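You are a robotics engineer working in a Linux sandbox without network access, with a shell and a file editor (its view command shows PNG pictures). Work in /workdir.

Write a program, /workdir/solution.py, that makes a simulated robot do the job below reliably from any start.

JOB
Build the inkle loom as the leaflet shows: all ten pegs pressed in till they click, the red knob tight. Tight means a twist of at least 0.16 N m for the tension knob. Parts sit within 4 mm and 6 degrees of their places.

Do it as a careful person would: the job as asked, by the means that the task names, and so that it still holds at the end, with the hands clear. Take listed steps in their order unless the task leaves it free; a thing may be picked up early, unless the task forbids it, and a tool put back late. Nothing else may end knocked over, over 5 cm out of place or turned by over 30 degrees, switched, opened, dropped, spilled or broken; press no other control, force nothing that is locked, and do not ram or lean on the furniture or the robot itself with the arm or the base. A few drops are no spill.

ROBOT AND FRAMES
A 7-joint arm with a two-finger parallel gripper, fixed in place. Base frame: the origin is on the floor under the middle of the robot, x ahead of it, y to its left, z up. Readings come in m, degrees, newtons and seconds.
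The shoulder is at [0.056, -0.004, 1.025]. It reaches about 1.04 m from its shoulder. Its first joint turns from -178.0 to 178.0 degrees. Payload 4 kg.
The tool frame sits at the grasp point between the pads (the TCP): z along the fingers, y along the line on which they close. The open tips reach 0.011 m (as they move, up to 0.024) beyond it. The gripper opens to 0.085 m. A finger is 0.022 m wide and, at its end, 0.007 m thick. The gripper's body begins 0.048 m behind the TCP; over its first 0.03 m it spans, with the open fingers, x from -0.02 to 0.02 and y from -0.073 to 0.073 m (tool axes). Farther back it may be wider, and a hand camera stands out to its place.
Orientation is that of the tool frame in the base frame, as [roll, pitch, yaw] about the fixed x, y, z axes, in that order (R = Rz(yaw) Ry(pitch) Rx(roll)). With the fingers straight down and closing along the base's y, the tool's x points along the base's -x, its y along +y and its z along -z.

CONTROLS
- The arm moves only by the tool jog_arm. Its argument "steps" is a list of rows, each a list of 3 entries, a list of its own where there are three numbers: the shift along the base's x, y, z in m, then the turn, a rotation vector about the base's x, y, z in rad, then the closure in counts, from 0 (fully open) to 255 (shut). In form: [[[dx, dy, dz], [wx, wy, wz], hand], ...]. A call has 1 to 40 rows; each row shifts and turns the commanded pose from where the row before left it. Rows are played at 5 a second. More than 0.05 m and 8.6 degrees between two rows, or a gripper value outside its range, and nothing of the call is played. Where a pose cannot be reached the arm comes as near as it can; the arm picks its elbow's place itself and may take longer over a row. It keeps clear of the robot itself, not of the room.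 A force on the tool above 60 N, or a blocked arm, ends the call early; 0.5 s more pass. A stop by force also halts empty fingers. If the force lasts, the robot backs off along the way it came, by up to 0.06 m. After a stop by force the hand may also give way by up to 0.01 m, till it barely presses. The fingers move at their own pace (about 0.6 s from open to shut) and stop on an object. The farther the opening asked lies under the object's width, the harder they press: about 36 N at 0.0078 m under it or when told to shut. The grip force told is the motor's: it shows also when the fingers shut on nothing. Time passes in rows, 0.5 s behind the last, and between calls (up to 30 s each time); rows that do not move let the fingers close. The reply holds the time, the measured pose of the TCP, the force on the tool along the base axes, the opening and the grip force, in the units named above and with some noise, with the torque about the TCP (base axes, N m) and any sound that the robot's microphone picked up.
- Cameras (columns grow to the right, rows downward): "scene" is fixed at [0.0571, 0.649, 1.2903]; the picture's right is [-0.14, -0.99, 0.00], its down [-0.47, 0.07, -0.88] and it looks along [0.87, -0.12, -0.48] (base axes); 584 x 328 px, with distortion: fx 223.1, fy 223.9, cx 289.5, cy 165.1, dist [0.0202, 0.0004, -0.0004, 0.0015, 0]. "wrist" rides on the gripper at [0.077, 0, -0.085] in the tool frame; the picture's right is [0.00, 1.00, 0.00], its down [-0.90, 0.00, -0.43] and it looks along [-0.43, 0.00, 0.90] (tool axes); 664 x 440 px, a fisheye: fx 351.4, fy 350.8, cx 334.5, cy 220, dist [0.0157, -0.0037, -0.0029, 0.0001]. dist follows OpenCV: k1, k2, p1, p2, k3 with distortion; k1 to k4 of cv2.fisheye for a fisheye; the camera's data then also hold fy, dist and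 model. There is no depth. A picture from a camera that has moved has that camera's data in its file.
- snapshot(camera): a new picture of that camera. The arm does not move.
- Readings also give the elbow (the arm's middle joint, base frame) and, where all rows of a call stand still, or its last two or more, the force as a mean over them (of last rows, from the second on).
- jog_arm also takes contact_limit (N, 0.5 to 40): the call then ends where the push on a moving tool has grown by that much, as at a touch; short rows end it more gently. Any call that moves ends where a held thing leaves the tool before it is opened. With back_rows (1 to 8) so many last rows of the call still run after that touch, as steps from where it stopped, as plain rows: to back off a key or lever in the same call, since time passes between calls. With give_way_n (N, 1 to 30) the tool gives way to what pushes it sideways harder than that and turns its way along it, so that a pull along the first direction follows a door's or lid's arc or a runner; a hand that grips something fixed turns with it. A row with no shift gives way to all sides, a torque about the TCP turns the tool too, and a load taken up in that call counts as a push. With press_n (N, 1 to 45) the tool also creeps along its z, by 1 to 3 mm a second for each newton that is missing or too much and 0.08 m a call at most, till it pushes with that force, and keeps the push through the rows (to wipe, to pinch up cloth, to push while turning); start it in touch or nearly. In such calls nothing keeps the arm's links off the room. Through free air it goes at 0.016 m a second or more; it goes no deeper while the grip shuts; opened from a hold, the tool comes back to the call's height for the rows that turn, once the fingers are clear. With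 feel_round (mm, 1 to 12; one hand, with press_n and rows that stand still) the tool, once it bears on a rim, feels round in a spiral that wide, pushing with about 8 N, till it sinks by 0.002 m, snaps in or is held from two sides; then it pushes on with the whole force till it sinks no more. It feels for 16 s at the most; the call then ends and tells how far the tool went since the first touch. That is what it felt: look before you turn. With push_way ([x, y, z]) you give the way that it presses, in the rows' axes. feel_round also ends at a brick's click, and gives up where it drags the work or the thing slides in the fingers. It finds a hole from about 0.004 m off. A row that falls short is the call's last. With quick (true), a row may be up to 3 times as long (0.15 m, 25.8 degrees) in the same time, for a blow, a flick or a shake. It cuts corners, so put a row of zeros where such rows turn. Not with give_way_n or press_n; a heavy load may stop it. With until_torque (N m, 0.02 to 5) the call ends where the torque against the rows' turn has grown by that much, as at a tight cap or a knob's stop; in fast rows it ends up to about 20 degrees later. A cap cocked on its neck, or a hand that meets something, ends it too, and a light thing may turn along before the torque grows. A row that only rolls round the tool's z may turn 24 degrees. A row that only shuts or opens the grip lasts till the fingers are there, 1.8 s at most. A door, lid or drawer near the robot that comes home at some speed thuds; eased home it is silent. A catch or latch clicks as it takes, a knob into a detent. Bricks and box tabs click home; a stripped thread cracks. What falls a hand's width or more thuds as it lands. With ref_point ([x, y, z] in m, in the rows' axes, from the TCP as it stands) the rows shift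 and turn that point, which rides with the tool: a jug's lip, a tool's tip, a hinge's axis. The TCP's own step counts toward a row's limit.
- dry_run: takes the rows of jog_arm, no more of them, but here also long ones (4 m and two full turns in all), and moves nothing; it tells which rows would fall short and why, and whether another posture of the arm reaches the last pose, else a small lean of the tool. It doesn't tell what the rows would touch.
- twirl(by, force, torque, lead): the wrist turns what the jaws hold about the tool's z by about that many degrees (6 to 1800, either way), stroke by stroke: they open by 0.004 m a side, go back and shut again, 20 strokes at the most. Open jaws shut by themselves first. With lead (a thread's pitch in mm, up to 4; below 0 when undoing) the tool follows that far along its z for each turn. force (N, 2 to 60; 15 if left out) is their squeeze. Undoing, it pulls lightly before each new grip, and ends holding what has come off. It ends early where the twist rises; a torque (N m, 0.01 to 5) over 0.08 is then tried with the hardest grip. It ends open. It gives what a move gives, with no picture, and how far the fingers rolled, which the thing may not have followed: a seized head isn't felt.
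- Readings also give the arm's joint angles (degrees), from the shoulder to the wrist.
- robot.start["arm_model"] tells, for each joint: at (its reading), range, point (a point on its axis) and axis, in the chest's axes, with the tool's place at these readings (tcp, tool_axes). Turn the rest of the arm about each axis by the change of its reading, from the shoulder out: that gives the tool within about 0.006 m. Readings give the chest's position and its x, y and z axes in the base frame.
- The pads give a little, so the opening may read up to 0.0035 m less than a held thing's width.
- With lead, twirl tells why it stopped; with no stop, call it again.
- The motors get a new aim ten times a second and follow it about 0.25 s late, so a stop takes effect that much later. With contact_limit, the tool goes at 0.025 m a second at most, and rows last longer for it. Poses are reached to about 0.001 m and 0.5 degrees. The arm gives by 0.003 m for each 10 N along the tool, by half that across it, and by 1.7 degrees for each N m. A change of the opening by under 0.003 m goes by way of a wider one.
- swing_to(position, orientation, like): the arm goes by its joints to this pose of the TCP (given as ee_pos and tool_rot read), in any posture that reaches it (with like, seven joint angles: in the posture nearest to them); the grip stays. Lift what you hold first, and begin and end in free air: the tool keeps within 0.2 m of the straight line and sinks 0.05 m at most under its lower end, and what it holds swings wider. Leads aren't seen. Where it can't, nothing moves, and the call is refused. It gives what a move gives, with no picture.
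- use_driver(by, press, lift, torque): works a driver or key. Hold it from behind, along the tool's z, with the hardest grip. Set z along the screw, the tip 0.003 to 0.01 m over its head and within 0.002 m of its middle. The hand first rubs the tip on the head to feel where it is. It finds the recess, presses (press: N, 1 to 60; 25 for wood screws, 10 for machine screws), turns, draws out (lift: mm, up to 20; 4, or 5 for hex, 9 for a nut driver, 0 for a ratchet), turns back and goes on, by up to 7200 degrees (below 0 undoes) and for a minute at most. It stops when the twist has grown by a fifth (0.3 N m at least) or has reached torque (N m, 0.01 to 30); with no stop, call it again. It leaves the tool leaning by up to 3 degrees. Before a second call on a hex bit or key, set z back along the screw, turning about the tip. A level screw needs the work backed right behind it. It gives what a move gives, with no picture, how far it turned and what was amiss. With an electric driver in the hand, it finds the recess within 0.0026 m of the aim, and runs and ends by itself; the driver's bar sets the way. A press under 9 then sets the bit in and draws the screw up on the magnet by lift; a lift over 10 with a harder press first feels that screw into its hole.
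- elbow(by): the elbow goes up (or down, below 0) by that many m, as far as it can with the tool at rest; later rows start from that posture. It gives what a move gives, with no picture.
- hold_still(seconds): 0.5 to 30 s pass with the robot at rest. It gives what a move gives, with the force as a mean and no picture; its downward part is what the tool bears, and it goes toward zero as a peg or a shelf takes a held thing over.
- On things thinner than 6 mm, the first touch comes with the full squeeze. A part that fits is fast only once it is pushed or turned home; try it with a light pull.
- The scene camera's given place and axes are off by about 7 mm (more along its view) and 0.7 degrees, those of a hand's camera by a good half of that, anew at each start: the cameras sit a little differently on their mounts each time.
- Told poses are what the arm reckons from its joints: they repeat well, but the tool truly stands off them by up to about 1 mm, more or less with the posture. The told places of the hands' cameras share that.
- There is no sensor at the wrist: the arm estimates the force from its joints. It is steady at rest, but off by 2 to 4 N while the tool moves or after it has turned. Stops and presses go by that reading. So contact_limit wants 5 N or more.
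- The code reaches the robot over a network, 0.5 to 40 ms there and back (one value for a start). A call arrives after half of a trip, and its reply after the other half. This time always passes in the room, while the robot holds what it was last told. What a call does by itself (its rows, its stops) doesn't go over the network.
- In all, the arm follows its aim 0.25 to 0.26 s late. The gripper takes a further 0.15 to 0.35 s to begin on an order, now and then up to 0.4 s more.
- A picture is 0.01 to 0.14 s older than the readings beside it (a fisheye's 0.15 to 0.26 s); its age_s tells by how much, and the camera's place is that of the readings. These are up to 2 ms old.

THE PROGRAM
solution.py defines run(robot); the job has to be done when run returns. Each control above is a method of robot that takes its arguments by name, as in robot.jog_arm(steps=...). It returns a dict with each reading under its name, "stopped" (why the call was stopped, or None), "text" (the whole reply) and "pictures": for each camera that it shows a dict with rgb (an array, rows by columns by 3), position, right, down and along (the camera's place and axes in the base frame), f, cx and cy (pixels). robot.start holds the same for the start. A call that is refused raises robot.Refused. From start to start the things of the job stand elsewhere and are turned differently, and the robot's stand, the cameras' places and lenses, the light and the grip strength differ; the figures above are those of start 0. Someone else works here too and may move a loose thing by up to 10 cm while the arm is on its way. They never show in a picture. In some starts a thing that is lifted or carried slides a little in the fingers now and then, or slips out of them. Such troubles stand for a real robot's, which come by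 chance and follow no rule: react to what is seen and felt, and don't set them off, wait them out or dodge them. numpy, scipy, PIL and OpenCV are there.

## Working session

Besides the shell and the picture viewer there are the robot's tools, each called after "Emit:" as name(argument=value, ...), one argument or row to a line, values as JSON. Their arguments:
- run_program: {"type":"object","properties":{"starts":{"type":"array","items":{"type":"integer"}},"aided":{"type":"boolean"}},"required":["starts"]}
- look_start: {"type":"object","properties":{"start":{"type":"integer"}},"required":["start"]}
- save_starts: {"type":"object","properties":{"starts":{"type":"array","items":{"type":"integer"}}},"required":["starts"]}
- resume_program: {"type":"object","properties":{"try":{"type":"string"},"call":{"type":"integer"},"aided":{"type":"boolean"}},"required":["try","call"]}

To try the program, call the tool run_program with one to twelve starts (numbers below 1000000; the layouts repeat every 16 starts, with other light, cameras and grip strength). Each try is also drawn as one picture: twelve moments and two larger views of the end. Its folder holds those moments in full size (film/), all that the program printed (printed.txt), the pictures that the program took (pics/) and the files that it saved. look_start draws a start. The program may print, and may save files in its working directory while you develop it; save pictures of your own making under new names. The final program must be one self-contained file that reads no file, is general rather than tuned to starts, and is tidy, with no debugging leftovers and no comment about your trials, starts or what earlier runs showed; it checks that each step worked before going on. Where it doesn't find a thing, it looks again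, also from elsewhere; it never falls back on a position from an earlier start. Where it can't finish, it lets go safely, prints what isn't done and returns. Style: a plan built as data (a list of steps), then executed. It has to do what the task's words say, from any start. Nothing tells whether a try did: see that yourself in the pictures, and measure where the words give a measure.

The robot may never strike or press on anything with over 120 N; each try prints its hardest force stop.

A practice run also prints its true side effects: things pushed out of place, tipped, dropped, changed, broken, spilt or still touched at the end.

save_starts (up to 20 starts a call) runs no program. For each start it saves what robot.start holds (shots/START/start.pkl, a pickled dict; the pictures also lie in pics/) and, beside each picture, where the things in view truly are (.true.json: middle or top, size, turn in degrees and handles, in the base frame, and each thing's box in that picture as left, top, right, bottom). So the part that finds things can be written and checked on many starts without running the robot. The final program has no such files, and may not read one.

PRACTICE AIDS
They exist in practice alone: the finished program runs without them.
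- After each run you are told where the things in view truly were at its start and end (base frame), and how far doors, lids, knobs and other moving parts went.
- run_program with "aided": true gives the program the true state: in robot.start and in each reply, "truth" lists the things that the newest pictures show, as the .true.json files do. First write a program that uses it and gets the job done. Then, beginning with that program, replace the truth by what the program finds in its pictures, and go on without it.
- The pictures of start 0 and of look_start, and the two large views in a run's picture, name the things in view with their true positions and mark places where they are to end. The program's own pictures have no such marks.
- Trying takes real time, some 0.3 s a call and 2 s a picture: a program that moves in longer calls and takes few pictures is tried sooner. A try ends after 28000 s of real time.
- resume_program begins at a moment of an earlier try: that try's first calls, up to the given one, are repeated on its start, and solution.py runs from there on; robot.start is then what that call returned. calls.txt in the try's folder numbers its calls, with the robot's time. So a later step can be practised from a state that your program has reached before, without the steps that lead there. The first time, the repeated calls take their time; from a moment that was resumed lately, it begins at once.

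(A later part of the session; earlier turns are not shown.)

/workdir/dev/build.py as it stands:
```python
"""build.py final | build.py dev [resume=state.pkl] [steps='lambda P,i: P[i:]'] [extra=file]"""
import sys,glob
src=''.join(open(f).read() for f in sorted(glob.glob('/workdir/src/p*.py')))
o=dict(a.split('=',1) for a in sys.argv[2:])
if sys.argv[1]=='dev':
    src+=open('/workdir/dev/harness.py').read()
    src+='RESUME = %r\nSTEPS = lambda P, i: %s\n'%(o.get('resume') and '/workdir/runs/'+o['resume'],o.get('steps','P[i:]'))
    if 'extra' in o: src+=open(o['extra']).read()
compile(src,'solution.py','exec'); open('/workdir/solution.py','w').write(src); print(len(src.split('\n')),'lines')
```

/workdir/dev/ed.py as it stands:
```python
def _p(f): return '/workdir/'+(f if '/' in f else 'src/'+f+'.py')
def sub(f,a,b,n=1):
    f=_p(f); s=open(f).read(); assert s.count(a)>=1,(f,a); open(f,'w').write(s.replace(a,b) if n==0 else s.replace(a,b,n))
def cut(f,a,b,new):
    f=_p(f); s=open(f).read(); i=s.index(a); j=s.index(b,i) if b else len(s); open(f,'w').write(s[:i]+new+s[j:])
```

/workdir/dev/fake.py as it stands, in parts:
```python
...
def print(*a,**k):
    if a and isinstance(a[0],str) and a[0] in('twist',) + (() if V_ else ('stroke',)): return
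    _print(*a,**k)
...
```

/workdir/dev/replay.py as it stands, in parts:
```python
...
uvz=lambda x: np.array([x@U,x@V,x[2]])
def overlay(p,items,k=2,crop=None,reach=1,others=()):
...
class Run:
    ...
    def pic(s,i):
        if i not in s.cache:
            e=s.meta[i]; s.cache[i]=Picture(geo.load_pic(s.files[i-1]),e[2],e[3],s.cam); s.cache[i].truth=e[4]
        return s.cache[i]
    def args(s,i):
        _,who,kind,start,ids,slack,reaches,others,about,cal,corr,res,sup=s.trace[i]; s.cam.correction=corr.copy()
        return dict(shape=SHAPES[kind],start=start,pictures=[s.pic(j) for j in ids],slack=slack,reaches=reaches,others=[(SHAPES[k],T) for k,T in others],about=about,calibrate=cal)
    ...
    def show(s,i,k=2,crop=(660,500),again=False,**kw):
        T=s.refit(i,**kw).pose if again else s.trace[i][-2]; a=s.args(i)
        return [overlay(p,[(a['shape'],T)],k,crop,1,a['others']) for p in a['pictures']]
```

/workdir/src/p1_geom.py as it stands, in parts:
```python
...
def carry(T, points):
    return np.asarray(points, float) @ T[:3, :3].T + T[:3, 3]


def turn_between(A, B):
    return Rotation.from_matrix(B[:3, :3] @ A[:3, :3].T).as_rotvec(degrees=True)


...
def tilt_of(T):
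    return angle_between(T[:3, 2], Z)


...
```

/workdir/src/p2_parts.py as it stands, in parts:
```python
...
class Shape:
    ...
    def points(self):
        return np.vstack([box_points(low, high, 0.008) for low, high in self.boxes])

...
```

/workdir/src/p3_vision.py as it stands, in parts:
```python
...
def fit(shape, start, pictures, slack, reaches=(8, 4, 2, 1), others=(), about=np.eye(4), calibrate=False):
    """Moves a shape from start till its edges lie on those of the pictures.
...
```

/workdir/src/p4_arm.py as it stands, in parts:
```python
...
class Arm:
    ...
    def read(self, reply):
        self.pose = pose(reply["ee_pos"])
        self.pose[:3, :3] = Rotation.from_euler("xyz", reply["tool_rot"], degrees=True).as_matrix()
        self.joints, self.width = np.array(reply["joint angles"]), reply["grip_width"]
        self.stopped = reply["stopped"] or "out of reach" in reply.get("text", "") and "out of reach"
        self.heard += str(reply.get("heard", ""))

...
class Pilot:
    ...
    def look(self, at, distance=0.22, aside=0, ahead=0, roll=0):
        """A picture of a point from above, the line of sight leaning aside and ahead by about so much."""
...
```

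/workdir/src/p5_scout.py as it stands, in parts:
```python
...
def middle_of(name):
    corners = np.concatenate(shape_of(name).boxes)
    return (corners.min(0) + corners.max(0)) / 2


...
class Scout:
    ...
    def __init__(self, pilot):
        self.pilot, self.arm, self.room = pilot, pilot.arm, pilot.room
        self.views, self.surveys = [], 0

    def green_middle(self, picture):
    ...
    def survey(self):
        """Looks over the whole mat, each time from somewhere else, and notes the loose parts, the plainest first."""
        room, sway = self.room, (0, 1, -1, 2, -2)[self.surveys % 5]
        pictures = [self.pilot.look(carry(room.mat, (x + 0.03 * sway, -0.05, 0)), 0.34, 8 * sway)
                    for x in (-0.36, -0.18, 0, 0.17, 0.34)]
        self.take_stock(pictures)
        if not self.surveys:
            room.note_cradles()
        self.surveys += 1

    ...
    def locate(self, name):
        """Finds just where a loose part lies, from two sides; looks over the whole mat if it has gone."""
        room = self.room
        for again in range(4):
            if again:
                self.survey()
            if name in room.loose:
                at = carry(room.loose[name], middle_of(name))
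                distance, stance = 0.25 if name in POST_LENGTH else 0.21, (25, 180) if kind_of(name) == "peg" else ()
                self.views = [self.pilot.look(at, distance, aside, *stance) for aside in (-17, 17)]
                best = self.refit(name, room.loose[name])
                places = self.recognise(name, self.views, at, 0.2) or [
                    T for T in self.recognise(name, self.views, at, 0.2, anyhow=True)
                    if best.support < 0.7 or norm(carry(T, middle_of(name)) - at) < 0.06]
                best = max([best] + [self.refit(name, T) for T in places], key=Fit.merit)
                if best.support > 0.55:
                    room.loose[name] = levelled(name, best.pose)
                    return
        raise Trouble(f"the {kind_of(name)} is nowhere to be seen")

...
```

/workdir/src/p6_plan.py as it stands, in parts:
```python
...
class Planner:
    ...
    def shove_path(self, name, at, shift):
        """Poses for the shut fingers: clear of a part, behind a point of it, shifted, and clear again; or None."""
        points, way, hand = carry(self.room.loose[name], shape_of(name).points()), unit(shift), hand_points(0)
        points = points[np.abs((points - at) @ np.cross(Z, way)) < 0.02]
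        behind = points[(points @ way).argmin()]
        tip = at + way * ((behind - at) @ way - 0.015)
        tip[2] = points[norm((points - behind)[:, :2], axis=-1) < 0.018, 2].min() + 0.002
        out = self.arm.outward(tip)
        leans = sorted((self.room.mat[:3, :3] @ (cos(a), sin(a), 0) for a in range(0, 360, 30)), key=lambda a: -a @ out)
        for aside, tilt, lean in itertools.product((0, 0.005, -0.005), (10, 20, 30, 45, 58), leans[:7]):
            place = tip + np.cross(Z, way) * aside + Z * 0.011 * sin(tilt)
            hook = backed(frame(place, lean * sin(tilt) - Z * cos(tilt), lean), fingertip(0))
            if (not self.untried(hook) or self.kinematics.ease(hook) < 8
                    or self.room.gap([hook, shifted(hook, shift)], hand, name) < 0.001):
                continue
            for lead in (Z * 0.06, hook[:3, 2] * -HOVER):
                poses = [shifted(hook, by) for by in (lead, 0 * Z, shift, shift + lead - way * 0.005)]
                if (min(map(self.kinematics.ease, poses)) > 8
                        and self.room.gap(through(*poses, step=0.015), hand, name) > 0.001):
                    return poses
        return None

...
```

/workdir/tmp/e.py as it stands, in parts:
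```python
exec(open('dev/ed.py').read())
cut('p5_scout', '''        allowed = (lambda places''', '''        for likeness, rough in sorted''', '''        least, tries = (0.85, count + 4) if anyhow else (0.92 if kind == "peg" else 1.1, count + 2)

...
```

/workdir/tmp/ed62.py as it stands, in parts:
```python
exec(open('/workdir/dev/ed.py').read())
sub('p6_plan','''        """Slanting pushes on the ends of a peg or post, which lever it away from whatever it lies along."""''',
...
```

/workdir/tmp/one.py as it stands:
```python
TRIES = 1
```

View /workdir/tmp/m.png

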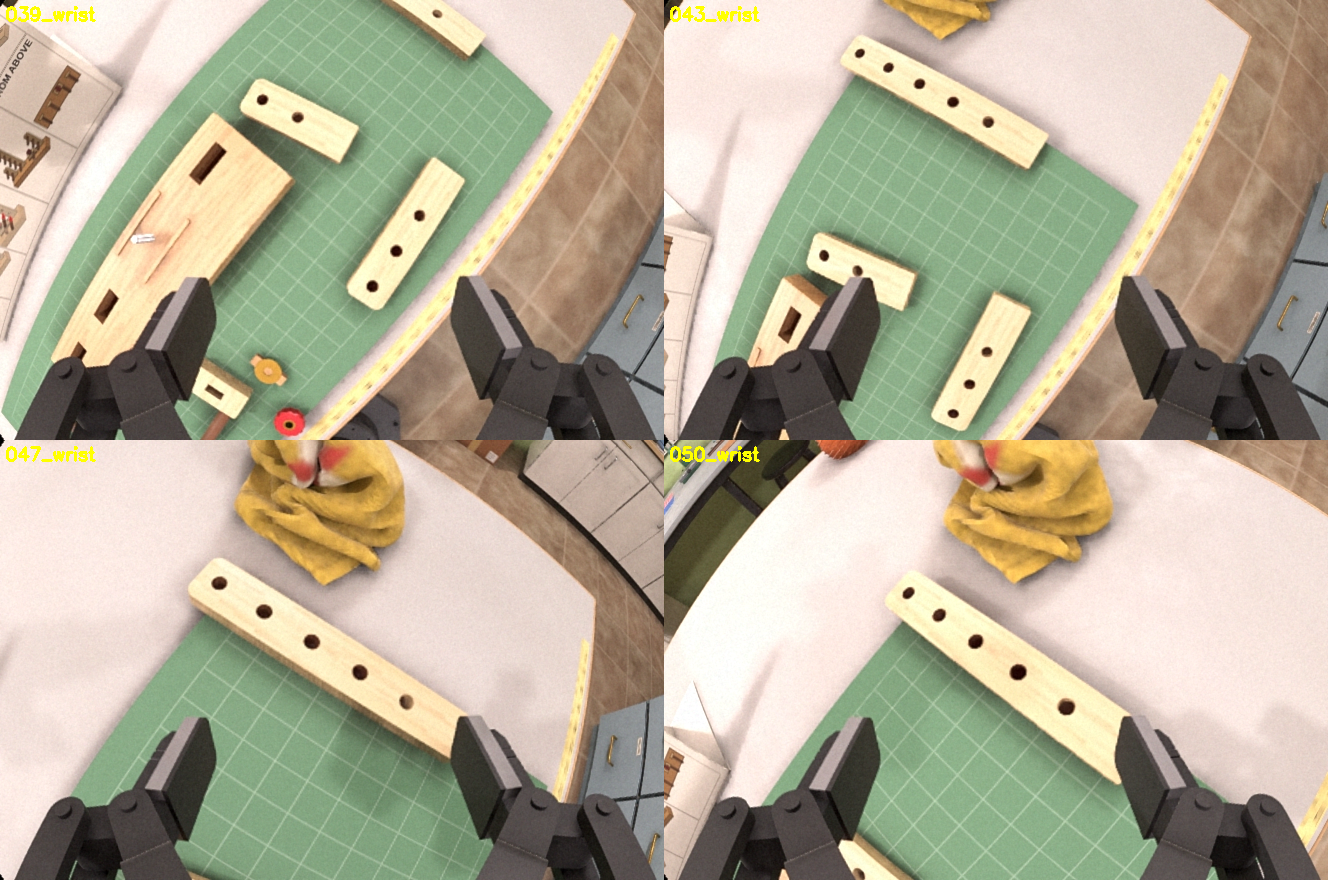

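```bash
cd /workdir; ls dev tmp/*.py | tr '\n' ' '; cat dev/replay.py 2>/dev/null | head -50; sed -n '/^class Picture/,/^class Fit/p' src/p3_vision.py
```

```text
tmp/a.py tmp/b.py tmp/blk.py tmp/c.py tmp/cal.py tmp/cal2.py tmp/col.py tmp/d.py tmp/e.py tmp/ed62.py tmp/edit1.py tmp/edit2.py tmp/f.py tmp/far.py tmp/far2.py tmp/final_043.py tmp/final_051.py tmp/final_058.py tmp/final_063.py tmp/fk.py tmp/g.py tmp/h.py tmp/hand.py tmp/one.py tmp/pg.py tmp/pw.py tmp/pw2.py tmp/pw3.py tmp/q.py tmp/sh.py tmp/tr.py tmp/tw.py tmp/v.py tmp/w.py tmp/wall.py tmp/wall2.py tmp/x_drop.py tmp/x_drop_peg.py tmp/x_flip.py tmp/x_knob.py tmp/x_knob2.py tmp/x_nudge.py tmp/x_pinch.py tmp/x_post.py tmp/x_servo.py tmp/x_top.py tmp/x_z.py  dev: build.py data.py ed.py explore_head.py fake.py geo.py harness.py kin_test.py mech_head.py mech_post.py mont.py pinv_test.py replay.py restate.py survey.py vis.py """exec me: replays fits of a dev run. R=Run('017_start13'); R.pic(id); R.refit(index); R.show(index)"""
import sys,glob,json,pickle,os
sys.path.insert(0,'/workdir/dev'); import geo
for f in sorted(glob.glob('/workdir/src/p*.py')): exec(compile(open(f).read(),f,'exec'))
np.set_printoptions(precision=2,suppress=True,linewidth=200)
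U=np.array([1,-1,0])/2**.5; V=np.array([1,1,0])/2**.5
uvz=lambda x: np.array([x@U,x@V,x[2]])
def overlay(p,items,k=2,crop=None,reach=1,others=()):
    im=cv2.resize(p.rgb.clip(0,255).astype(np.uint8),None,fx=k,fy=k,interpolation=cv2.INTER_CUBIC)
    e=cv2.resize(p.free,None,fx=k,fy=k,interpolation=cv2.INTER_NEAREST); im[cv2.Canny((e*255).astype(np.uint8),50,100)>0]=(0,120,255)
    allp=[np.zeros((0,2))]
    for shape,T in items:
        pts,n,px,w=p.match(shape,T,reach,others); pr=p.project(carry(T,pts)); allp.append(pr)
        for a,b,ww in zip(pr,px,w):
            ok=np.linalg.norm(a-b)<1.2 and ww>0.1
            cv2.circle(im,tuple(np.round(((a+0.5)*k-0.5)*8).astype(int)),8,(0,255,255) if ok else (255,0,255),-1,cv2.LINE_AA,3)
    if crop:
        P=np.vstack(allp); c=(P.min(0)+P.max(0))/2*k if len(P) else np.array([332,220])*k
        im=cv2.getRectSubPix(im,crop,tuple(map(float,c)))
    return im
class Run:
    def __init__(s,name):
        s.dir=sorted(glob.glob('/workdir/runs/'+name+'*'))[-1]; s.trace=pickle.load(open(s.dir+'/trace.pkl','rb')); s.cam=Camera(); s.cache={}
        s.meta={e[1]:e for e in s.trace if e[0]=='pic'}
        s.files=sorted(glob.glob(s.dir+'/pics/*_wrist.png'),key=lambda f:int(os.path.basename(f).split('_')[0]))
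        P=np.array([json.load(open(f[:-3]+'json'))['position'] for f in s.files]); F=s.files; s.files={}
        M=carry(inv(s.meta[1][2]),P); M=M[norm(M-(0.077,0,-0.085),axis=1).argmin()]
        for i,e in sorted(s.meta.items()):
            d=norm(P-carry(e[2],M),axis=1); d2=d+1e-5*np.abs(np.arange(len(F))-i); s.files[i-1]=F[d2.argmin()] if d[d2.argmin()]<0.003 else None
    def pic(s,i):
        if i not in s.cache:
            e=s.meta[i]; s.cache[i]=Picture(geo.load_pic(s.files[i-1]),e[2],e[3],s.cam); s.cache[i].truth=e[4]
        return s.cache[i]
    def args(s,i):
        _,who,kind,start,ids,slack,reaches,others,about,cal,corr,res,sup=s.trace[i]; s.cam.correction=corr.copy()
        return dict(shape=SHAPES[kind],start=start,pictures=[s.pic(j) for j in ids],slack=slack,reaches=reaches,others=[(SHAPES[k],T) for k,T in others],about=about,calibrate=cal)
    def refit(s,i,**kw): return fit(**{**s.args(i),**kw})
    def show(s,i,k=2,crop=(660,500),again=False,**kw):
        T=s.refit(i,**kw).pose if again else s.trace[i][-2]; a=s.args(i)
        return [overlay(p,[(a['shape'],T)],k,crop,1,a['others']) for p in a['pictures']]
class Picture:
    def __init__(self, data, tool, width, camera):
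        self.rgb = cv2.GaussianBlur(np.asarray(data["rgb"], np.float32), (0, 0), 0.6)
        self.told = frame(data["position"], np.array(data["along"]), np.array(data["right"]))
        self.focus, self.centre = np.array([data["f"], data["fy"]]), np.array([data["cx"], data["cy"]])
        self.bend = np.r_[data["dist"][::-1], 1]
        self.tool, self.width, self.camera = tool, width, camera
        self.classes = None
        self.mask_fingers()

    @property
    def pose(self):
        return self.told @ self.camera.correction

    def lens(self, points):
        """The pixels of points given in the camera's frame."""
        off = norm(points[..., :2], axis=-1, keepdims=True) + 1e-12
        angle = np.arctan2(off, points[..., 2:])
        radius = angle * np.polyval(self.bend, np.minimum(angle, 1.3) ** 2)
        return points[..., :2] / off * radius * self.focus + self.centre

    def project(self, points):
        return self.lens(carry(inv(self.pose), points))

    def shows(self, point):
        return resample(self.free, self.project(point)[None, None]).min() > 0.9

    def mask_fingers(self):
        self.free = np.zeros(self.rgb.shape[:2], np.float32)
        self.free[2:-2, 2:-2] = 1
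        for low, high in finger_boxes(self.width):
            pixels = self.project(carry(self.tool, box_points(low - 0.0007, high + 0.0007, 0.01)))
            cv2.fillConvexPoly(self.free, cv2.convexHull(pixels.round().astype(np.int32)), 0)

    def colour(self, name):
        """For each pixel, how likely it is to be of a colour."""
        if self.classes is None:
            green = greenish(self.rgb) & (self.free > 0)
            if green.sum() > 8000 or self.camera.green is None:
                self.camera.green = np.median(self.rgb[green], 0) if green.any() else np.full(3, 128.0)
            logs = np.log((self.rgb + 4) / (self.camera.green + 4))
            tone = np.stack([logs[..., 0] - logs[..., 1], logs[..., 2] - logs[..., 1], logs[..., 1]], -1)
            odds, burnt = {}, self.rgb[..., 0] > 249
            for kind, (mean, spread) in COLOURS.items():
                off = (tone - mean) / spread
                off[..., 0] = np.where(burnt & (off[..., 0] < 0), off[..., 0] / 4, off[..., 0])
                odds[kind] = (1 + (off ** 2).sum(-1) / 4) ** -4
            odds["mat"] *= ~burnt
            total = sum(odds.values()) + 0.002
            self.classes = {kind: np.float32(value / total) for kind, value in odds.items()}
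            self.classes["brown"] += self.classes["shaded"]
            self.classes["hole"] = self.classes["dark"] + self.classes["brown"]
        return self.classes[name]

    def match(self, shape, T, reach, others=()):
        """Finds the picture's edges near those of a shape at T.

        Gives the edge points in the shape's frame, their image normals, the pixels found and their weights.
        """
        eye = self.pose[:3, 3]
        rows = shape.seen_from(carry(inv(T), eye))
        points = carry(T, rows[:, :3])
        pixels = self.project(points)
        along = self.project(points + rows[:, 3:6] @ T[:3, :3].T * 1e-4) - pixels
        normals = unit(along) @ [[0, 1], [-1, 0]] * np.where(rows[:, 8:9] < 0, -1, 1)
        shown = np.ones(len(rows), bool)
        for other, place in others:
            shown &= ~other.hides(carry(inv(place), eye), carry(inv(place), points), -0.001)
        if len(rows):
            shown &= resample(self.free, pixels[:, None] + normals[:, None] * [[-1.5], [0], [1.5]]).min(-1) > 0.99
        rows, pixels, normals = rows[shown], pixels[shown], normals[shown]
        if len(rows) < 6:
            return np.zeros((0, 3)), np.zeros((0, 2)), np.zeros((0, 2)), np.zeros(0)
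        steps = np.arange(-reach - 4, reach + 4.1, 0.5)
        lines = pixels[:, None] + normals[:, None] * steps[:, None]
        aside = normals[:, None, ::-1] * (0.8, -0.8)
        profile = (resample(self.rgb, lines + aside) + resample(self.rgb, lines - aside)) / 2
        change, steps = profile[:, 2:] - profile[:, :-2], steps[1:-1]
        strength = norm(change, axis=-1) * np.sqrt(150 / (profile[:, 1:-1].mean(-1) + 20)).clip(1, 1.7)
        strength[(rows[:, 12:] > 0) & (change.sum(-1) > 0)] = 0
        index = np.arange(len(rows))
        grid = np.stack(np.meshgrid(*[np.arange(-reach, reach + 0.1, 1)] * 2), -1).reshape(-1, 2)
        grid = grid[norm(grid, axis=-1) <= reach]
        slots = np.round((grid @ normals.T - steps[0]) * 2).astype(int)
        support = (strength / (strength + 25))[index, slots].mean(-1) - 0.02 * (norm(grid, axis=-1) / (reach + 1)) ** 2
        expected = normals @ grid[support.argmax()]
        peaks = np.zeros_like(strength)
        middle = strength[:, 1:-1]
        peaks[:, 1:-1] = middle * (middle >= strength[:, :-2]) * (middle > strength[:, 2:])
        best = (peaks * np.exp(-0.5 * ((steps - expected[:, None]) / min(2.5, 1.2 + reach / 4)) ** 2)).argmax(-1)
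        best = best.clip(1, len(steps) - 2)
        before, top, after = (strength[index, best + k] for k in (-1, 0, 1))
        found = steps[best] + 0.25 * (after - before) / np.maximum(2 * top - before - after, 1e-3)
        weights = np.clip((peaks[index, best] - 4) / 20, 0, 1) * (np.abs(found - expected) < 4)
        return rows[:, :3], normals, pixels + normals * found[:, None], weights

    def misfit(self, T, points, normals, pixels):
        """Pixel distances of matched points, with their slopes by the shape's pose and by the camera's."""
        relative = inv(self.pose) @ T
        seen = carry(relative, points)
        here = self.lens(seen)
        slope = np.stack([((self.lens(seen + 1e-5 * axis) - here) * normals).sum(-1) / 1e-5 for axis in np.eye(3)], -1)
        own = slope @ relative[:3, :3]
        return (((here - pixels) * normals).sum(-1), np.c_[own, np.radians(np.cross(points, own))],
                -np.c_[slope, np.radians(np.cross(seen, slope))])


@dataclass
class Fit:
```

```bash
cd /workdir; cat > tmp/a.py <<'EOF'
exec(open('/workdir/dev/replay.py').read())
R=Run('065_start318')
ims=R.show(492,crop=(760,560))
a=R.args(492); T0=a['start']; mid=middle_of('tall post')
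for ids in ([13],[14],[12],[13,14],[12,13],[12,14]):
    f=fit(a['shape'],T0,[R.pic(i) for i in ids],a['slack'],a['reaches'],a['others'],a['about'])
    print(ids,round(f.support,2),f.count,uvz(carry(f.pose,mid)-carry(T0,mid))*1000,turn_between(T0,f.pose))
ims+=[overlay(R.pic(i),[(a['shape'],T0)],2,(760,560)) for i in (13,14)]
cv2.imwrite('tmp/m.png',np.vstack([np.hstack(ims[:2]),np.hstack(ims[2:])])[...,::-1])
for e in R.trace[493:541]:
    if e[0]=='fit': print(e[1],e[2],'%.2f'%e[-1],uvz(carry(e[-2],middle_of(e[2]))-carry(T0,mid))*1000,'%.1f'%tilt_of(e[-2]))
EOF
python3 tmp/a.py; grep correction runs/065_start318/log.txt
```

```text
[13] 0.99 469 [-0.86 -0.55 -3.59] [ 0.44 -0.58  0.34]
[14] 0.97 355 [ 0.71 -1.55  0.73] [-0.28 -0.53 -0.04]
[12] 1.0 390 [ 0.13  0.09 -0.53] [0.11 0.04 0.05]
[13, 14] 0.69 829 [ 0.86  0.99 -7.17] [-0.41 -1.35  0.26]
[12, 13] 0.72 978 [  2.61   2.34 -10.24] [-1.8  -3.38  0.45]
[12, 14] 0.97 747 [ 0.96  0.17 -2.04] [-0.85 -1.92  0.08]
best_fit tall post 0.69 [ 0.88  0.98 -7.22] 1.5
best_fit tall post 0.69 [ 0.89  1.02 -7.24] 1.5
best_fit tall post 0.53 [ 0.08 38.7  -7.15] 1.6
best_fit tall post 0.53 [ 0.1  38.72 -7.19] 1.6
best_fit tall post 0.65 [  1.88 -39.83  -7.58] 1.4
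best_fit tall post 0.65 [  1.88 -39.83  -7.59] 1.4
best_fit short post 0.97 [  2.27 -57.83  -8.02] 1.5
best_fit short post 0.96 [  2.25 -57.59  -8.04] 1.5
best_fit short post 0.98 [  2.23 -59.23  -7.83] 178.6
best_fit short post 0.96 [  2.2  -59.27  -7.82] 178.6
best_fit short post 0.97 [  2.27 -57.83  -8.02] 178.5
best_fit short post 0.96 [  2.26 -57.73  -8.03] 178.5
best_fit short post 0.98 [  2.23 -59.24  -7.83] 1.4
best_fit short post 0.98 [  2.22 -59.32  -7.8 ] 1.4
best_fit short post 1.00 [-0.74 60.63 -6.78] 1.5
best_fit short post 1.00 [-0.71 60.45 -6.85] 1.5
best_fit short post 0.96 [-0.76 59.82 -6.67] 178.5
best_fit short post 0.98 [-0.76 59.42 -6.68] 178.5
best_fit short post 1.00 [-0.74 60.63 -6.78] 178.5
best_fit short post 1.00 [-0.7  60.38 -6.88] 178.5
best_fit short post 0.96 [-0.76 59.82 -6.67] 1.5
best_fit short post 0.98 [-0.76 59.4  -6.68] 1.5
best_fit medium post 0.98 [  1.67 -37.57  -7.62] 1.5
best_fit medium post 0.97 [  1.63 -37.22  -7.6 ] 1.5
best_fit medium post 0.99 [  1.7  -39.28  -7.61] 178.6
best_fit medium post 0.99 [  1.7  -39.23  -7.63] 178.6
best_fit medium post 0.98 [  1.67 -37.56  -7.62] 178.5
best_fit medium post 0.98 [  1.63 -37.14  -7.59] 178.5
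best_fit medium post 0.99 [  1.7  -39.28  -7.61] 1.4
best_fit medium post 0.99 [  1.71 -39.18  -7.65] 1.4
best_fit medium post 1.00 [-0.19 40.51 -7.04] 1.4
best_fit medium post 1.00 [-0.17 40.33 -7.11] 1.4
best_fit medium post 0.97 [-0.27 41.4  -6.91] 178.5
best_fit medium post 0.97 [-0.27 40.8  -6.84] 178.6
best_fit medium post 1.00 [-0.19 40.51 -7.04] 178.6
best_fit medium post 1.00 [-0.17 40.29 -7.13] 178.6
best_fit medium post 0.97 [-0.27 41.4  -6.91] 1.5
best_fit medium post 0.97 [-0.27 40.78 -6.83] 1.4
best_fit tall post 0.69 [ 0.91  1.03 -7.27] 1.5
best_fit tall post 0.69 [ 0.91  1.09 -7.29] 1.5
best_fit tall post 0.77 [ 1.    1.73 -7.57] 178.4
best_fit tall post 0.77 [ 1.01  1.72 -7.58] 178.4
best_fit tall post 0.79 [ 1.01  1.94 -7.6 ] 178.4
best_fit tall post 0.79 [ 1.01  1.95 -7.59] 178.4
best_fit tall post 0.68 [ 1.07 -1.97 -7.51] 1.5
best_fit tall post 0.68 [ 1.07 -1.76 -7.51] 1.5
refit tall post 0.79 [ 1.02  1.97 -7.61] 178.4
  correction [ 0.   2.8 -0.6] [2.3 2.4 4.1]
```

View /workdir/tmp/m.png

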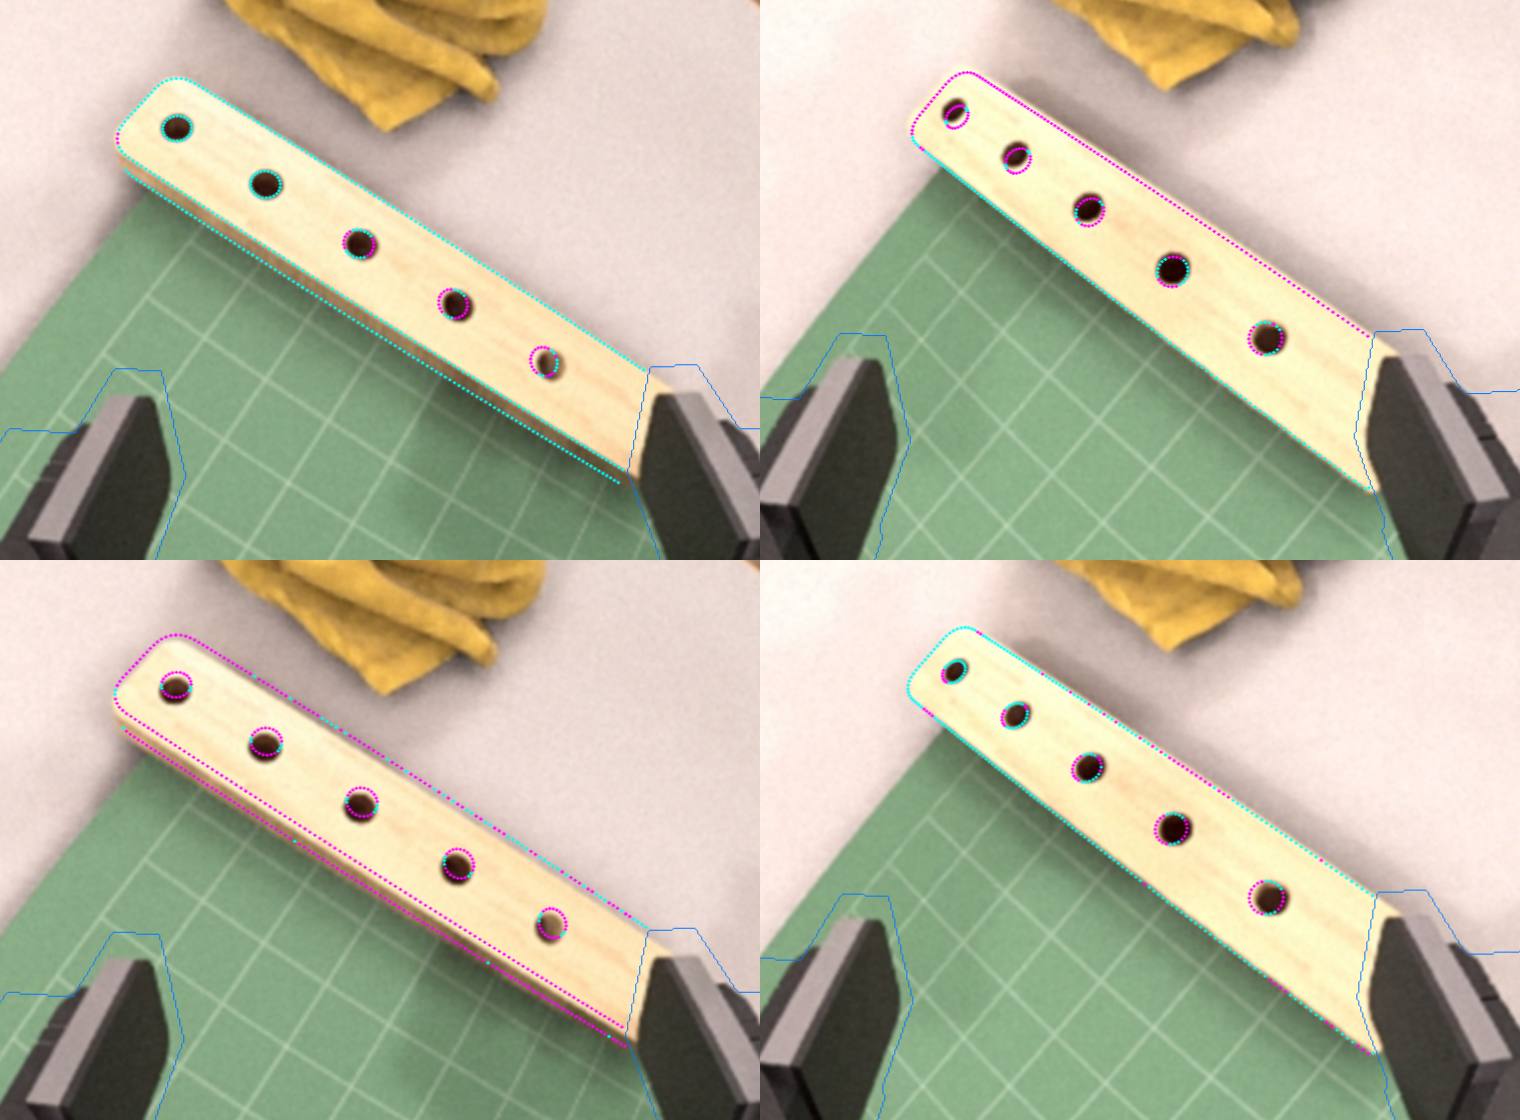

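```bash
cd /workdir; cat > tmp/ed66.py <<'EOF'
exec(open('/workdir/dev/ed.py').read())
sub('p6_plan','''        tip[2] = points[norm((points - behind)[:, :2], axis=-1) < 0.018, 2].min() + 0.002
''','''        tip[2] = max(points[norm((points - behind)[:, :2], axis=-1) < 0.018, 2].min(), self.room.mat[2, 3]) + 0.002
''')
sub('p5_scout','''        self.views, self.surveys = [], 0
''','''        self.views, self.surveys, self.sway = [], 0, 0
''')
sub('p5_scout','''        room, sway = self.room, (0, 1, -1, 2, -2)[self.surveys % 5]
        pictures = [self.pilot.look(carry(room.mat, (x + 0.03 * sway, -0.05, 0)), 0.34, 8 * sway)
''','''        room, self.sway = self.room, (0, 1, -1, 2, -2)[self.surveys % 5]
        pictures = [self.pilot.look(carry(room.mat, (x + 0.03 * self.sway, -0.05, 0)), 0.34, 8 * self.sway)
''')
sub('p5_scout','''self.pilot.look(at, distance, aside, *stance) for aside in (-17, 17)]''','''self.pilot.look(at, distance, aside + 3 * self.sway, *stance) for aside in (-17, 17)]''')
EOF
python3 tmp/ed66.py; awk 'length>120' src/p*.py; python3 dev/build.py dev 'steps=[P[0],P[9]]' extra=tmp/one.py; grep -n "out of reach" -B3 -A3 runs/063_start317/calls.txt | cut -c1-400 | head -20
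```

```text
1936 lines
```

Emit:
run_program(
  starts=[318],
  aided=true,
)

```text
start 318: the program ran to its end; ended at 220 s after 99 calls; force stops 0; side effects: none; picture: runs/066_start318/film.png
truly, at the start (base frame, m): short post middle [0.853, -0.027, 0.758], turned -33.0 degrees; tall post middle [1.007, -0.14, 0.758], turned -44.0 degrees; medium post middle [0.733, -0.122, 0.758], turned 51.0 degrees; tension block middle [0.563, 0.1, 0.762], turned -128.0 degrees; brass washer middle [0.605, 0.025, 0.76], turned -45.0 degrees; warp peg middle [0.329, 0.315, 0.763], turned -45.0 degrees; warp peg middle [0.359, 0.285, 0.763], turned -45.0 degrees; warp peg middle [0.389, 0.256, 0.763], turned -45.0 degrees; warp peg middle [0.418, 0.226, 0.763], turned -45.0 degrees; warp peg middle [0.448, 0.196, 0.763], turned -45.0 degrees; warp peg middle [0.421, 0.407, 0.763], turned -45.0 degrees; warp peg middle [0.451, 0.377, 0.763], turned -45.0 degrees; warp peg middle [0.48, 0.348, 0.763], turned -45.0 degrees; warp peg middle [0.51, 0.318, 0.763], turned -45.0 degrees; warp peg middle [0.54, 0.288, 0.763], turned -45.0 degrees; tension knob middle [0.543, 0.01, 0.759], turned -161.0 degrees
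truly, at the end (base frame, m): short post middle [0.836, -0.037, 0.758], turned -97.0 degrees; tall post middle [0.767, -0.074, 0.758], turned -103.0 degrees; medium post middle [0.725, -0.129, 0.758], turned 60.0 degrees; tension block middle [0.563, 0.1, 0.762], turned -128.0 degrees; brass washer middle [0.605, 0.025, 0.76], turned -45.0 degrees; warp peg middle [0.329, 0.315, 0.763], turned -45.0 degrees; warp peg middle [0.359, 0.285, 0.763], turned -45.0 degrees; warp peg middle [0.388, 0.256, 0.763], turned -45.0 degrees; warp peg middle [0.418, 0.226, 0.763], turned -45.0 degrees; warp peg middle [0.448, 0.196, 0.763], turned -45.0 degrees; warp peg middle [0.421, 0.407, 0.763], turned -45.0 degrees; warp peg middle [0.451, 0.377, 0.763], turned -45.0 degrees; warp peg middle [0.48, 0.348, 0.763], turned -45.0 degrees; warp peg middle [0.51, 0.318, 0.763], turned -45.0 degrees; warp peg middle [0.54, 0.288, 0.763], turned -45.0 degrees; tension knob middle [0.543, 0.01, 0.759], turned -161.0 degrees
TROUBLE c96 p24 the tall post cannot be taken the right way round
Not done: stand the tall post in its mortise
END t 219.8 calls 99 pics 25 cpu 72
```

```bash
cd /workdir; sed -n '/STEP 9/,$p' runs/066_start318/log.txt | grep -v "try_route\|    pic" | cut -c1-170
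```

```text
STEP 9 stand the tall post in its mortise call 36 t 46.3 cpu 22
  fit#492 refit tall post [13, 14] sup 0.86 n826 moved [-0.2  0.  -3.9] [ 0.4 -0.6  0.2] err [ 0.1 -0.3 -1.1] yaw -43.6/-44 tilt 0.7/0
  recognise#539 tall post [13, 14] 1 of 1 cpu 1.9
       [411.4  17.6 -30. ]  err [ 0.1 -0.3 -1.2] yaw -43.6/-44 tilt 0.0/0
  fit#540 refit tall post [13, 14] sup 0.87 n826 moved [-0.  0.  0.] [ 0.4 -0.6 -0. ] err [ 0.1 -0.3 -1.2] yaw -43.6/-44 tilt 0.7/0
    c44 t80.3  feel<drag n16 {'contact_limit': 9} [836.3 542.3 778.5] F [ 0.3 -2.5  2.8] w0.0 q [-10  78   5  45 -43  -1  37]   
    c45 t86.8  feel<drag n30 {'contact_limit': 15} [734.1 480.4 777.8] F [2.4 2.5 3.5] w0.0 q [-24  68 -22  81 -22 -29  37]   
    c46 t87.7  drag<fetch n2  [738.1 482.9 837.2] F [ 0.6  1.3 -1.3] w0.0 q [-22  61 -18  81 -28 -22  39]   
  fit#543 refit tall post [15, 16] sup 0.14 n857 moved [ 2.8 -1.1  0.3] [0.7 1.  0.1] err [-11.  -25.   -0.9] yaw -43.5/-69 tilt 1.3/0
  recognise#590 tall post [15, 16] 1 of 1 cpu 2.3
       [352.9  -1.9 -28.5]  err [-0.4 -0.   0.3] yaw -68.7/-69 tilt 0.0/0
  fit#591 refit tall post [15, 16] sup 0.86 n894 moved [ 0.  0. -0.] [ 0.2  1.1 -0. ] err [-0.4 -0.   0.3] yaw -68.7/-69 tilt 1.1/0
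    c54 t105.4  feel<drag n15 {'contact_limit': 9} [778.9 570.9 779.5] F [ 1.   2.1 -0.1] w0.0 q [  3  77  36  42 -50  25  16]   
    c55 t112.0  feel<drag n30 {'contact_limit': 15} [680.8 502.  780.7] F [ 2.5 -0.7  3.9] w0.0 q [ -6  60   2  80 -46  -6  39]   
    c56 t113.0  drag<fetch n2  [684.4 505.1 840.7] F [ 0.5 -3.3  1. ] w0.0 q [  1  55  15  78 -50   5  36]   
  fit#594 refit tall post [17, 18] sup 0.25 n980 moved [-3.1 -2.5 -0.4] [-2.3 -1.2 -1.2] err [-14.2 -38.   -0.2] yaw -69.9/-76 tilt 2.6/0
  recognise#641 tall post [17, 18] 1 of 1 cpu 2.2
       [296.3 -14.4 -31.9]  err [ 1.   0.2 -3.1] yaw -76.4/-76 tilt 0.0/0
  fit#642 refit tall post [17, 18] sup 0.86 n968 moved [-0.1 -0.2  0.1] [0.4 0.4 0. ] err [ 0.9  0.  -3.1] yaw -76.4/-76 tilt 0.5/0
    c64 t131.7  feel<drag n16 {'contact_limit': 9} [756.  596.7 779.1] F [-0.   0.8  1.9] w0.0 q [-12  78   9  33 -49  36  58]   
    c65 t138.2  feel<drag n30 {'contact_limit': 15} [664.7 521.  780.2] F [ 2.1 -2.1 -1.3] w0.0 q [-25  63 -18  74 -57  10  90]   
    c66 t139.1  drag<fetch n2  [668.1 524.3 840. ] F [-0.4  0.2 -3.2] w0.0 q [-19  57  -7  73 -56  20  81]   
  fit#645 refit tall post [19, 20] sup 0.20 n741 moved [  3.2   7.2 -23.3] [-0.5  1.1  0.8] err [-20.5 -38.1 -26.4] yaw -75.6/-67 tilt 1.2/0
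  recognise#692 tall post [19, 20] 1 of 1 cpu 2.2
       [253.8 -20.4 -29.9]  err [ 0.2  0.5 -1.1] yaw -66.7/-67 tilt 0.0/0
  fit#693 refit tall post [19, 20] sup 0.89 n848 moved [-0.  0.  0.] [ 0.2 -0.1  0. ] err [ 0.2  0.5 -1.1] yaw -66.7/-67 tilt 0.2/0
    c74 t158.0  feel<drag n15 {'contact_limit': 9} [702.6 547.2 779.5] F [ 0.5 -0.8  1.5] w0.0 q [-18  82  22  25 -69  67  88]   
    c75 t164.6  feel<drag n30 {'contact_limit': 15} [616.3 470.4 787.3] F [10.   0.3  7.2] w0.0 q [-16  63  18  71 -78  58 119]   
    c76 t165.5  drag<fetch n2  [620.1 473.3 847.6] F [-1.   0.6 -0.4] w0.0 q [-15  58  21  69 -74  62 112]   
  fit#696 refit tall post [21, 22] sup 0.19 n543 moved [ 0.5 -0.9  2.9] [-0.7  2.2  0.4] err [-56.9 -14.    1.8] yaw -66.3/-97 tilt 2.3/0
  recognise#743 tall post [21, 22] 1 of 1 cpu 2.3
       [244.5 -59.9 -29. ]  err [-0.6 -0.7 -0.3] yaw -97.1/-97 tilt 0.0/0
  fit#744 refit tall post [21, 22] sup 0.85 n888 moved [0. 0. 0.] [-0.1  0.8  0. ] err [-0.6 -0.7 -0.2] yaw -97.1/-97 tilt 0.8/0
    c84 t184.5  feel<drag n16 {'contact_limit': 9} [751.  588.9 783.1] F [ 1.8 -2.3  3. ] w0.0 q [ -2  80  50  38 -94  49  68]   
    c85 t191.0  feel<drag n30 {'contact_limit': 15} [655.4 514.8 780.2] F [-1.5  3.2  0.8] w0.0 q [   6   67   43   78 -109   49  102]   
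    c86 t191.9  drag<fetch n2  [658.9 517.7 840.6] F [-3.6  2.3 -0.1] w0.0 q [   7   62   46   77 -101   51   94]   
  fit#747 refit tall post [23, 24] sup 0.59 n891 moved [0.8 1.5 1.3] [ 1.6  0.9 -3.3] err [32.1 22.1  1. ] yaw -100.4/-101 tilt 1.8/0
  recognise#794 tall post [23, 24] 1 of 1 cpu 2.3
       [ 145.9 -132.6  -28.2]  err [-0.9 -0.6  0.5] yaw -101.0/-101 tilt 0.0/0
  fit#795 refit tall post [23, 24] sup 0.97 n809 moved [ 0.  0. -0.] [-0.1  0.5  0. ] err [-0.9 -0.6  0.5] yaw -101.0/-101 tilt 0.5/0
    c94 t212.4  feel<drag n15 {'contact_limit': 9} [426.7 393.9 780.8] F [-0.4  0.6 -0.1] w0.0 q [ 38  62  70 103 -72  58  43]   
    c95 t216.0  feel<drag n15 {'contact_limit': 15} [479.2 423.9 780.8] F [ 0.1 -2.3  0.5] w0.0 q [ 32  65  68  90 -70  62  37]   
    c96 t216.9  drag<fetch n2  [474.9 421.  841. ] F [ 1.  -2.1  1.1] w0.0 q [ 34  60  73  90 -65  67  34]   
TROUBLE c96 p24 the tall post cannot be taken the right way round
stand the tall post in its mortise: the tall post cannot be taken the right way round
  fit#797 refit base [25] sup 0.99 n503 moved [-8.4  4.2 -0.3] [-0.   0.   0.6] at [391.4 599.4 786.5] yaw -44.43
Not done: stand the tall post in its mortise
END t 219.8 calls 99 pics 25 cpu 72
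MARK call 99
```

```bash
cd /workdir; python3 dev/build.py dev 'steps=[P[0],P[7],P[8],P[9]]' extra=tmp/one.py
```

```text
1936 lines
```

Emit:
run_program(
  starts=[318],
  aided=true,
)

```text
start 318: the program ran to its end; ended at 314 s after 190 calls; force stops 0; side effects: none; picture: runs/067_start318/film.png
truly, at the start (base frame, m): short post middle [0.853, -0.027, 0.758], turned -33.0 degrees; tall post middle [1.007, -0.14, 0.758], turned -44.0 degrees; medium post middle [0.733, -0.122, 0.758], turned 51.0 degrees; tension block middle [0.563, 0.1, 0.762], turned -128.0 degrees; brass washer middle [0.605, 0.025, 0.76], turned -45.0 degrees; warp peg middle [0.329, 0.315, 0.763], turned -45.0 degrees; warp peg middle [0.359, 0.285, 0.763], turned -45.0 degrees; warp peg middle [0.389, 0.256, 0.763], turned -45.0 degrees; warp peg middle [0.418, 0.226, 0.763], turned -45.0 degrees; warp peg middle [0.448, 0.196, 0.763], turned -45.0 degrees; warp peg middle [0.421, 0.407, 0.763], turned -45.0 degrees; warp peg middle [0.451, 0.377, 0.763], turned -45.0 degrees; warp peg middle [0.48, 0.348, 0.763], turned -45.0 degrees; warp peg middle [0.51, 0.318, 0.763], turned -45.0 degrees; warp peg middle [0.54, 0.288, 0.763], turned -45.0 degrees; tension knob middle [0.543, 0.01, 0.759], turned -161.0 degrees
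truly, at the end (base frame, m): short post middle [0.622, 0.247, 0.816], turned -45.0 degrees; tall post middle [0.683, 0.187, 0.876], turned -45.0 degrees; medium post middle [0.813, 0.057, 0.836], turned -45.0 degrees; tension block middle [0.563, 0.1, 0.762], turned -128.0 degrees; brass washer middle [0.605, 0.025, 0.76], turned -45.0 degrees; warp peg middle [0.329, 0.315, 0.763], turned -45.0 degrees; warp peg middle [0.359, 0.285, 0.763], turned -45.0 degrees; warp peg middle [0.389, 0.256, 0.763], turned -45.0 degrees; warp peg middle [0.418, 0.226, 0.763], turned -45.0 degrees; warp peg middle [0.448, 0.196, 0.763], turned -45.0 degrees; warp peg middle [0.421, 0.407, 0.763], turned -45.0 degrees; warp peg middle [0.451, 0.377, 0.763], turned -45.0 degrees; warp peg middle [0.48, 0.348, 0.763], turned -45.0 degrees; warp peg middle [0.51, 0.318, 0.763], turned -45.0 degrees; warp peg middle [0.54, 0.288, 0.763], turned -45.0 degrees; tension knob middle [0.543, 0.01, 0.759], turned -161.0 degrees
The loom is built.
END t 313.5 calls 190 pics 45 cpu 67
```

```bash
cd /workdir; sed -n '/STEP 9/,$p' runs/067_start318/log.txt | grep -v "try_route\|    pic\|fit#" | cut -c1-150; grep -n "out of reach" runs/063_start317/calls.txt | cut -c1-300 | head; head -c 600 runs/063_start317/calls.txt; python3 dev/build.py final; cp solution.py tmp/final_068.py; cp -r src tmp/src_bak_068
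```

```text
STEP 9 stand the tall post in its mortise call 120 t 199.1 cpu 48
  recognise#944 tall post [31, 32] 1 of 1 cpu 1.0
       [411.5  20.2 -30.3]  err [ 0.9  0.3 -2.2] yaw -43.6/-44 tilt 0.0/0
    c128 t220.1  feel<drag n15 {'contact_limit': 9} [837.5 542.8 777.6] F [-2.5  0.1  3.5] w0.0 q [-10  78   6  44   6   0 -13]   
    c129 t226.6  feel<drag n30 {'contact_limit': 15} [735.2 482.2 779.4] F [3.3 2.7 2.6] w0.0 q [ -4  65  13  81   5 -24 -17]   
    c130 t227.6  drag<fetch n2  [739.1 484.7 838.8] F [ 1.5  0.5 -2.4] w0.0 q [ -5  59  12  81   7 -18 -17]   
  recognise#963 tall post [33, 34] 1 of 1 cpu 1.0
       [350.7  -5.1 -27.8]  err [ 0.2 -0.2  0.3] yaw -66.3/-66 tilt 0.0/0
  pick tall post tilt 45 w 0.04 cost 42
    c140 t242.3  reach<pick n2  [738.7 553.5 794.2] F [1.1 0.  0.8] w60.5 q [-30  79 -42  40  11  34  48]   
    c141 t244.0  feel<reach n6 {'contact_limit': 9} [744.1 568.3 779.2] F [-0.7  0.8 -0.6] w60.5 q [-27  82 -42  34  10  36  48]   
    c142 t245.7  grip<pick n1  [743.5 568.4 779.1] F [-0.5  0.6 -0.5] w40.0 q [-27  82 -42  35  10  36  48]   
    c143 t246.7  pick<pick n2  [744.1 568.4 839.4] F [-0.5  0.4 -2. ] w40.0 q [-28  77 -44  34  14  40  44]   
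    c147 t254.3  feel<lay_down n13 {'contact_limit': 9} [543.4 445.3 779.5] F [-1.7 -0.4  1.1] w40.0 q [  2  50   6 110 -14 -24   0]   
    c148 t255.5  grip<release n1  [543.4 445.3 779.6] F [-1.6 -0.3  1.6] w60.5 q [  2  50   6 110 -14 -24   0]   
    c149 t256.5  release<lay_down n2  [499.9 420.7 830. ] F [-0.8 -0.8  0.8] w60.5 q [  6  40   8 120 -16 -24   1]   
  recognise#987 tall post [37, 38] 1 of 1 cpu 1.0
       [ 160.4 -138.2  -27.9]  err [-0.7 -0.2  0.4] yaw -105.0/-105 tilt 0.0/0
  pick tall post tilt 0 w 0.04 cost 20
    c159 t268.1  reach<pick n2  [560.8 455.6 801. ] F [ 1.6 -1.7  1.7] w60.5 q [  2  62  23  51 -21  70   1]   
    c160 t269.8  feel<reach n6 {'contact_limit': 9} [561.2 454.8 778.3] F [-2.1  0.5  1.7] w60.5 q [  2  64  22  52 -21  68   2]   
    c161 t271.4  grip<pick n1  [561.2 454.9 778.8] F [-1.2  0.7  2.2] w40.0 q [  2  64  22  52 -21  68   2]   
    c162 t272.3  pick<pick n2  [560.5 454.9 838.3] F [-0.1  0.6 -0.6] w40.0 q [  1  60  23  48 -20  75   1]   
    c166 t281.1  feel<lay_down n13 {'contact_limit': 9} [599.6 454.2 779. ] F [ 1.1  0.4 -1.1] w40.0 q [   4   72   46   39  -44   80 -142]   
    c167 t282.2  grip<release n1  [599.6 454.2 779.1] F [ 1.   0.1 -0.6] w60.5 q [   4   72   46   39  -44   80 -142]   
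    c168 t283.1  release<lay_down n2  [599.8 454.2 849.5] F [-0.3 -1.4 -0.4] w60.5 q [   2   68   46   34  -42   87 -144]   
  recognise#1011 tall post [41, 42] 1 of 1 cpu 1.1
       [ 198.2 -138.5  -28.5]  err [-0.3  0.2 -0.3] yaw 104.8/105 tilt 0.0/0
  pick tall post tilt 45 w 0.04 cost 20
    c178 t295.6  reach<pick n2  [585.1 429.9 794.1] F [ 1.   1.4 -1.3] w60.5 q [-44  59 -39 100 -14  -7  61]   
    c179 t297.3  feel<reach n6 {'contact_limit': 9} [592.6 443.4 779.7] F [-1.3 -1.2  0.5] w60.5 q [-42  62 -38  97 -14  -7  61]   
    c180 t299.1  grip<pick n1  [592.6 443.1 779.7] F [-1.3 -0.5  0.2] w40.0 q [-42  62 -38  97 -14  -7  61]   
    c181 t300.1  pick<pick n2  [592.3 442.8 839.2] F [-1.7 -0.1 -1.5] w40.0 q [-41  53 -36  97 -16   0  58]   
    c185 t308.5  lower<set_post n1  [349.9 593.3 923. ] F [-0.9 -1.2  2.5] w40.0 q [ -4  35 -10 103 -75  25 -71]   
    c186 t310.8  feel<lower n9 {'contact_limit': 9} [349.7 594.  890.4] F [0.3 1.3 0.7] w40.0 q [ -7  39 -14 104 -84  21 -59]   
    c187 t311.9  grip<release n1  [349.7 593.8 888.8] F [-0.4  1.4  0. ] w60.5 q [ -7  39 -14 104 -85  21 -58]   
    c188 t312.8  release<set_post n2  [349.5 543.8 937.7] F [ 0.1  0.7 -1.1] w60.5 q [-10  30 -11 109 -76  27 -66]   
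The loom is built.
END t 313.5 calls 190 pics 45 cpu 67
MARK call 190
1 4.8 s jog_arm
2 5.5 s jog_arm
3 5.5 s snapshot
4 14.3 s jog_arm
5 15.8 s jog_arm
6 15.8 s snapshot
7 19.2 s jog_arm
8 19.9 s jog_arm
9 19.9 s snapshot
10 22.8 s jog_arm
11 23.5 s jog_arm
12 23.5 s snapshot
13 28.4 s jog_arm
14 29.1 s jog_arm
15 29.1 s snapshot
16 32.1 s jog_arm
17 32.8 s jog_arm
18 32.8 s snapshot
19 34.7 s jog_arm
20 35.4 s jog_arm
21 35.4 s snapshot
22 38.3 s jog_arm
23 39.0 s jog_arm
24 39.0 s snapshot
25 40.8 s jog_arm
26 41.5 s jog_arm
27 41.5 s snapshot
28 43.0 s jog_arm
29 43.8 s jog_arm
30 43.8 s snapshot
31 46.1 s jog_arm
32 47.6 s jog_arm
33 47.6 s snapshot
34 49.91810 lines
```

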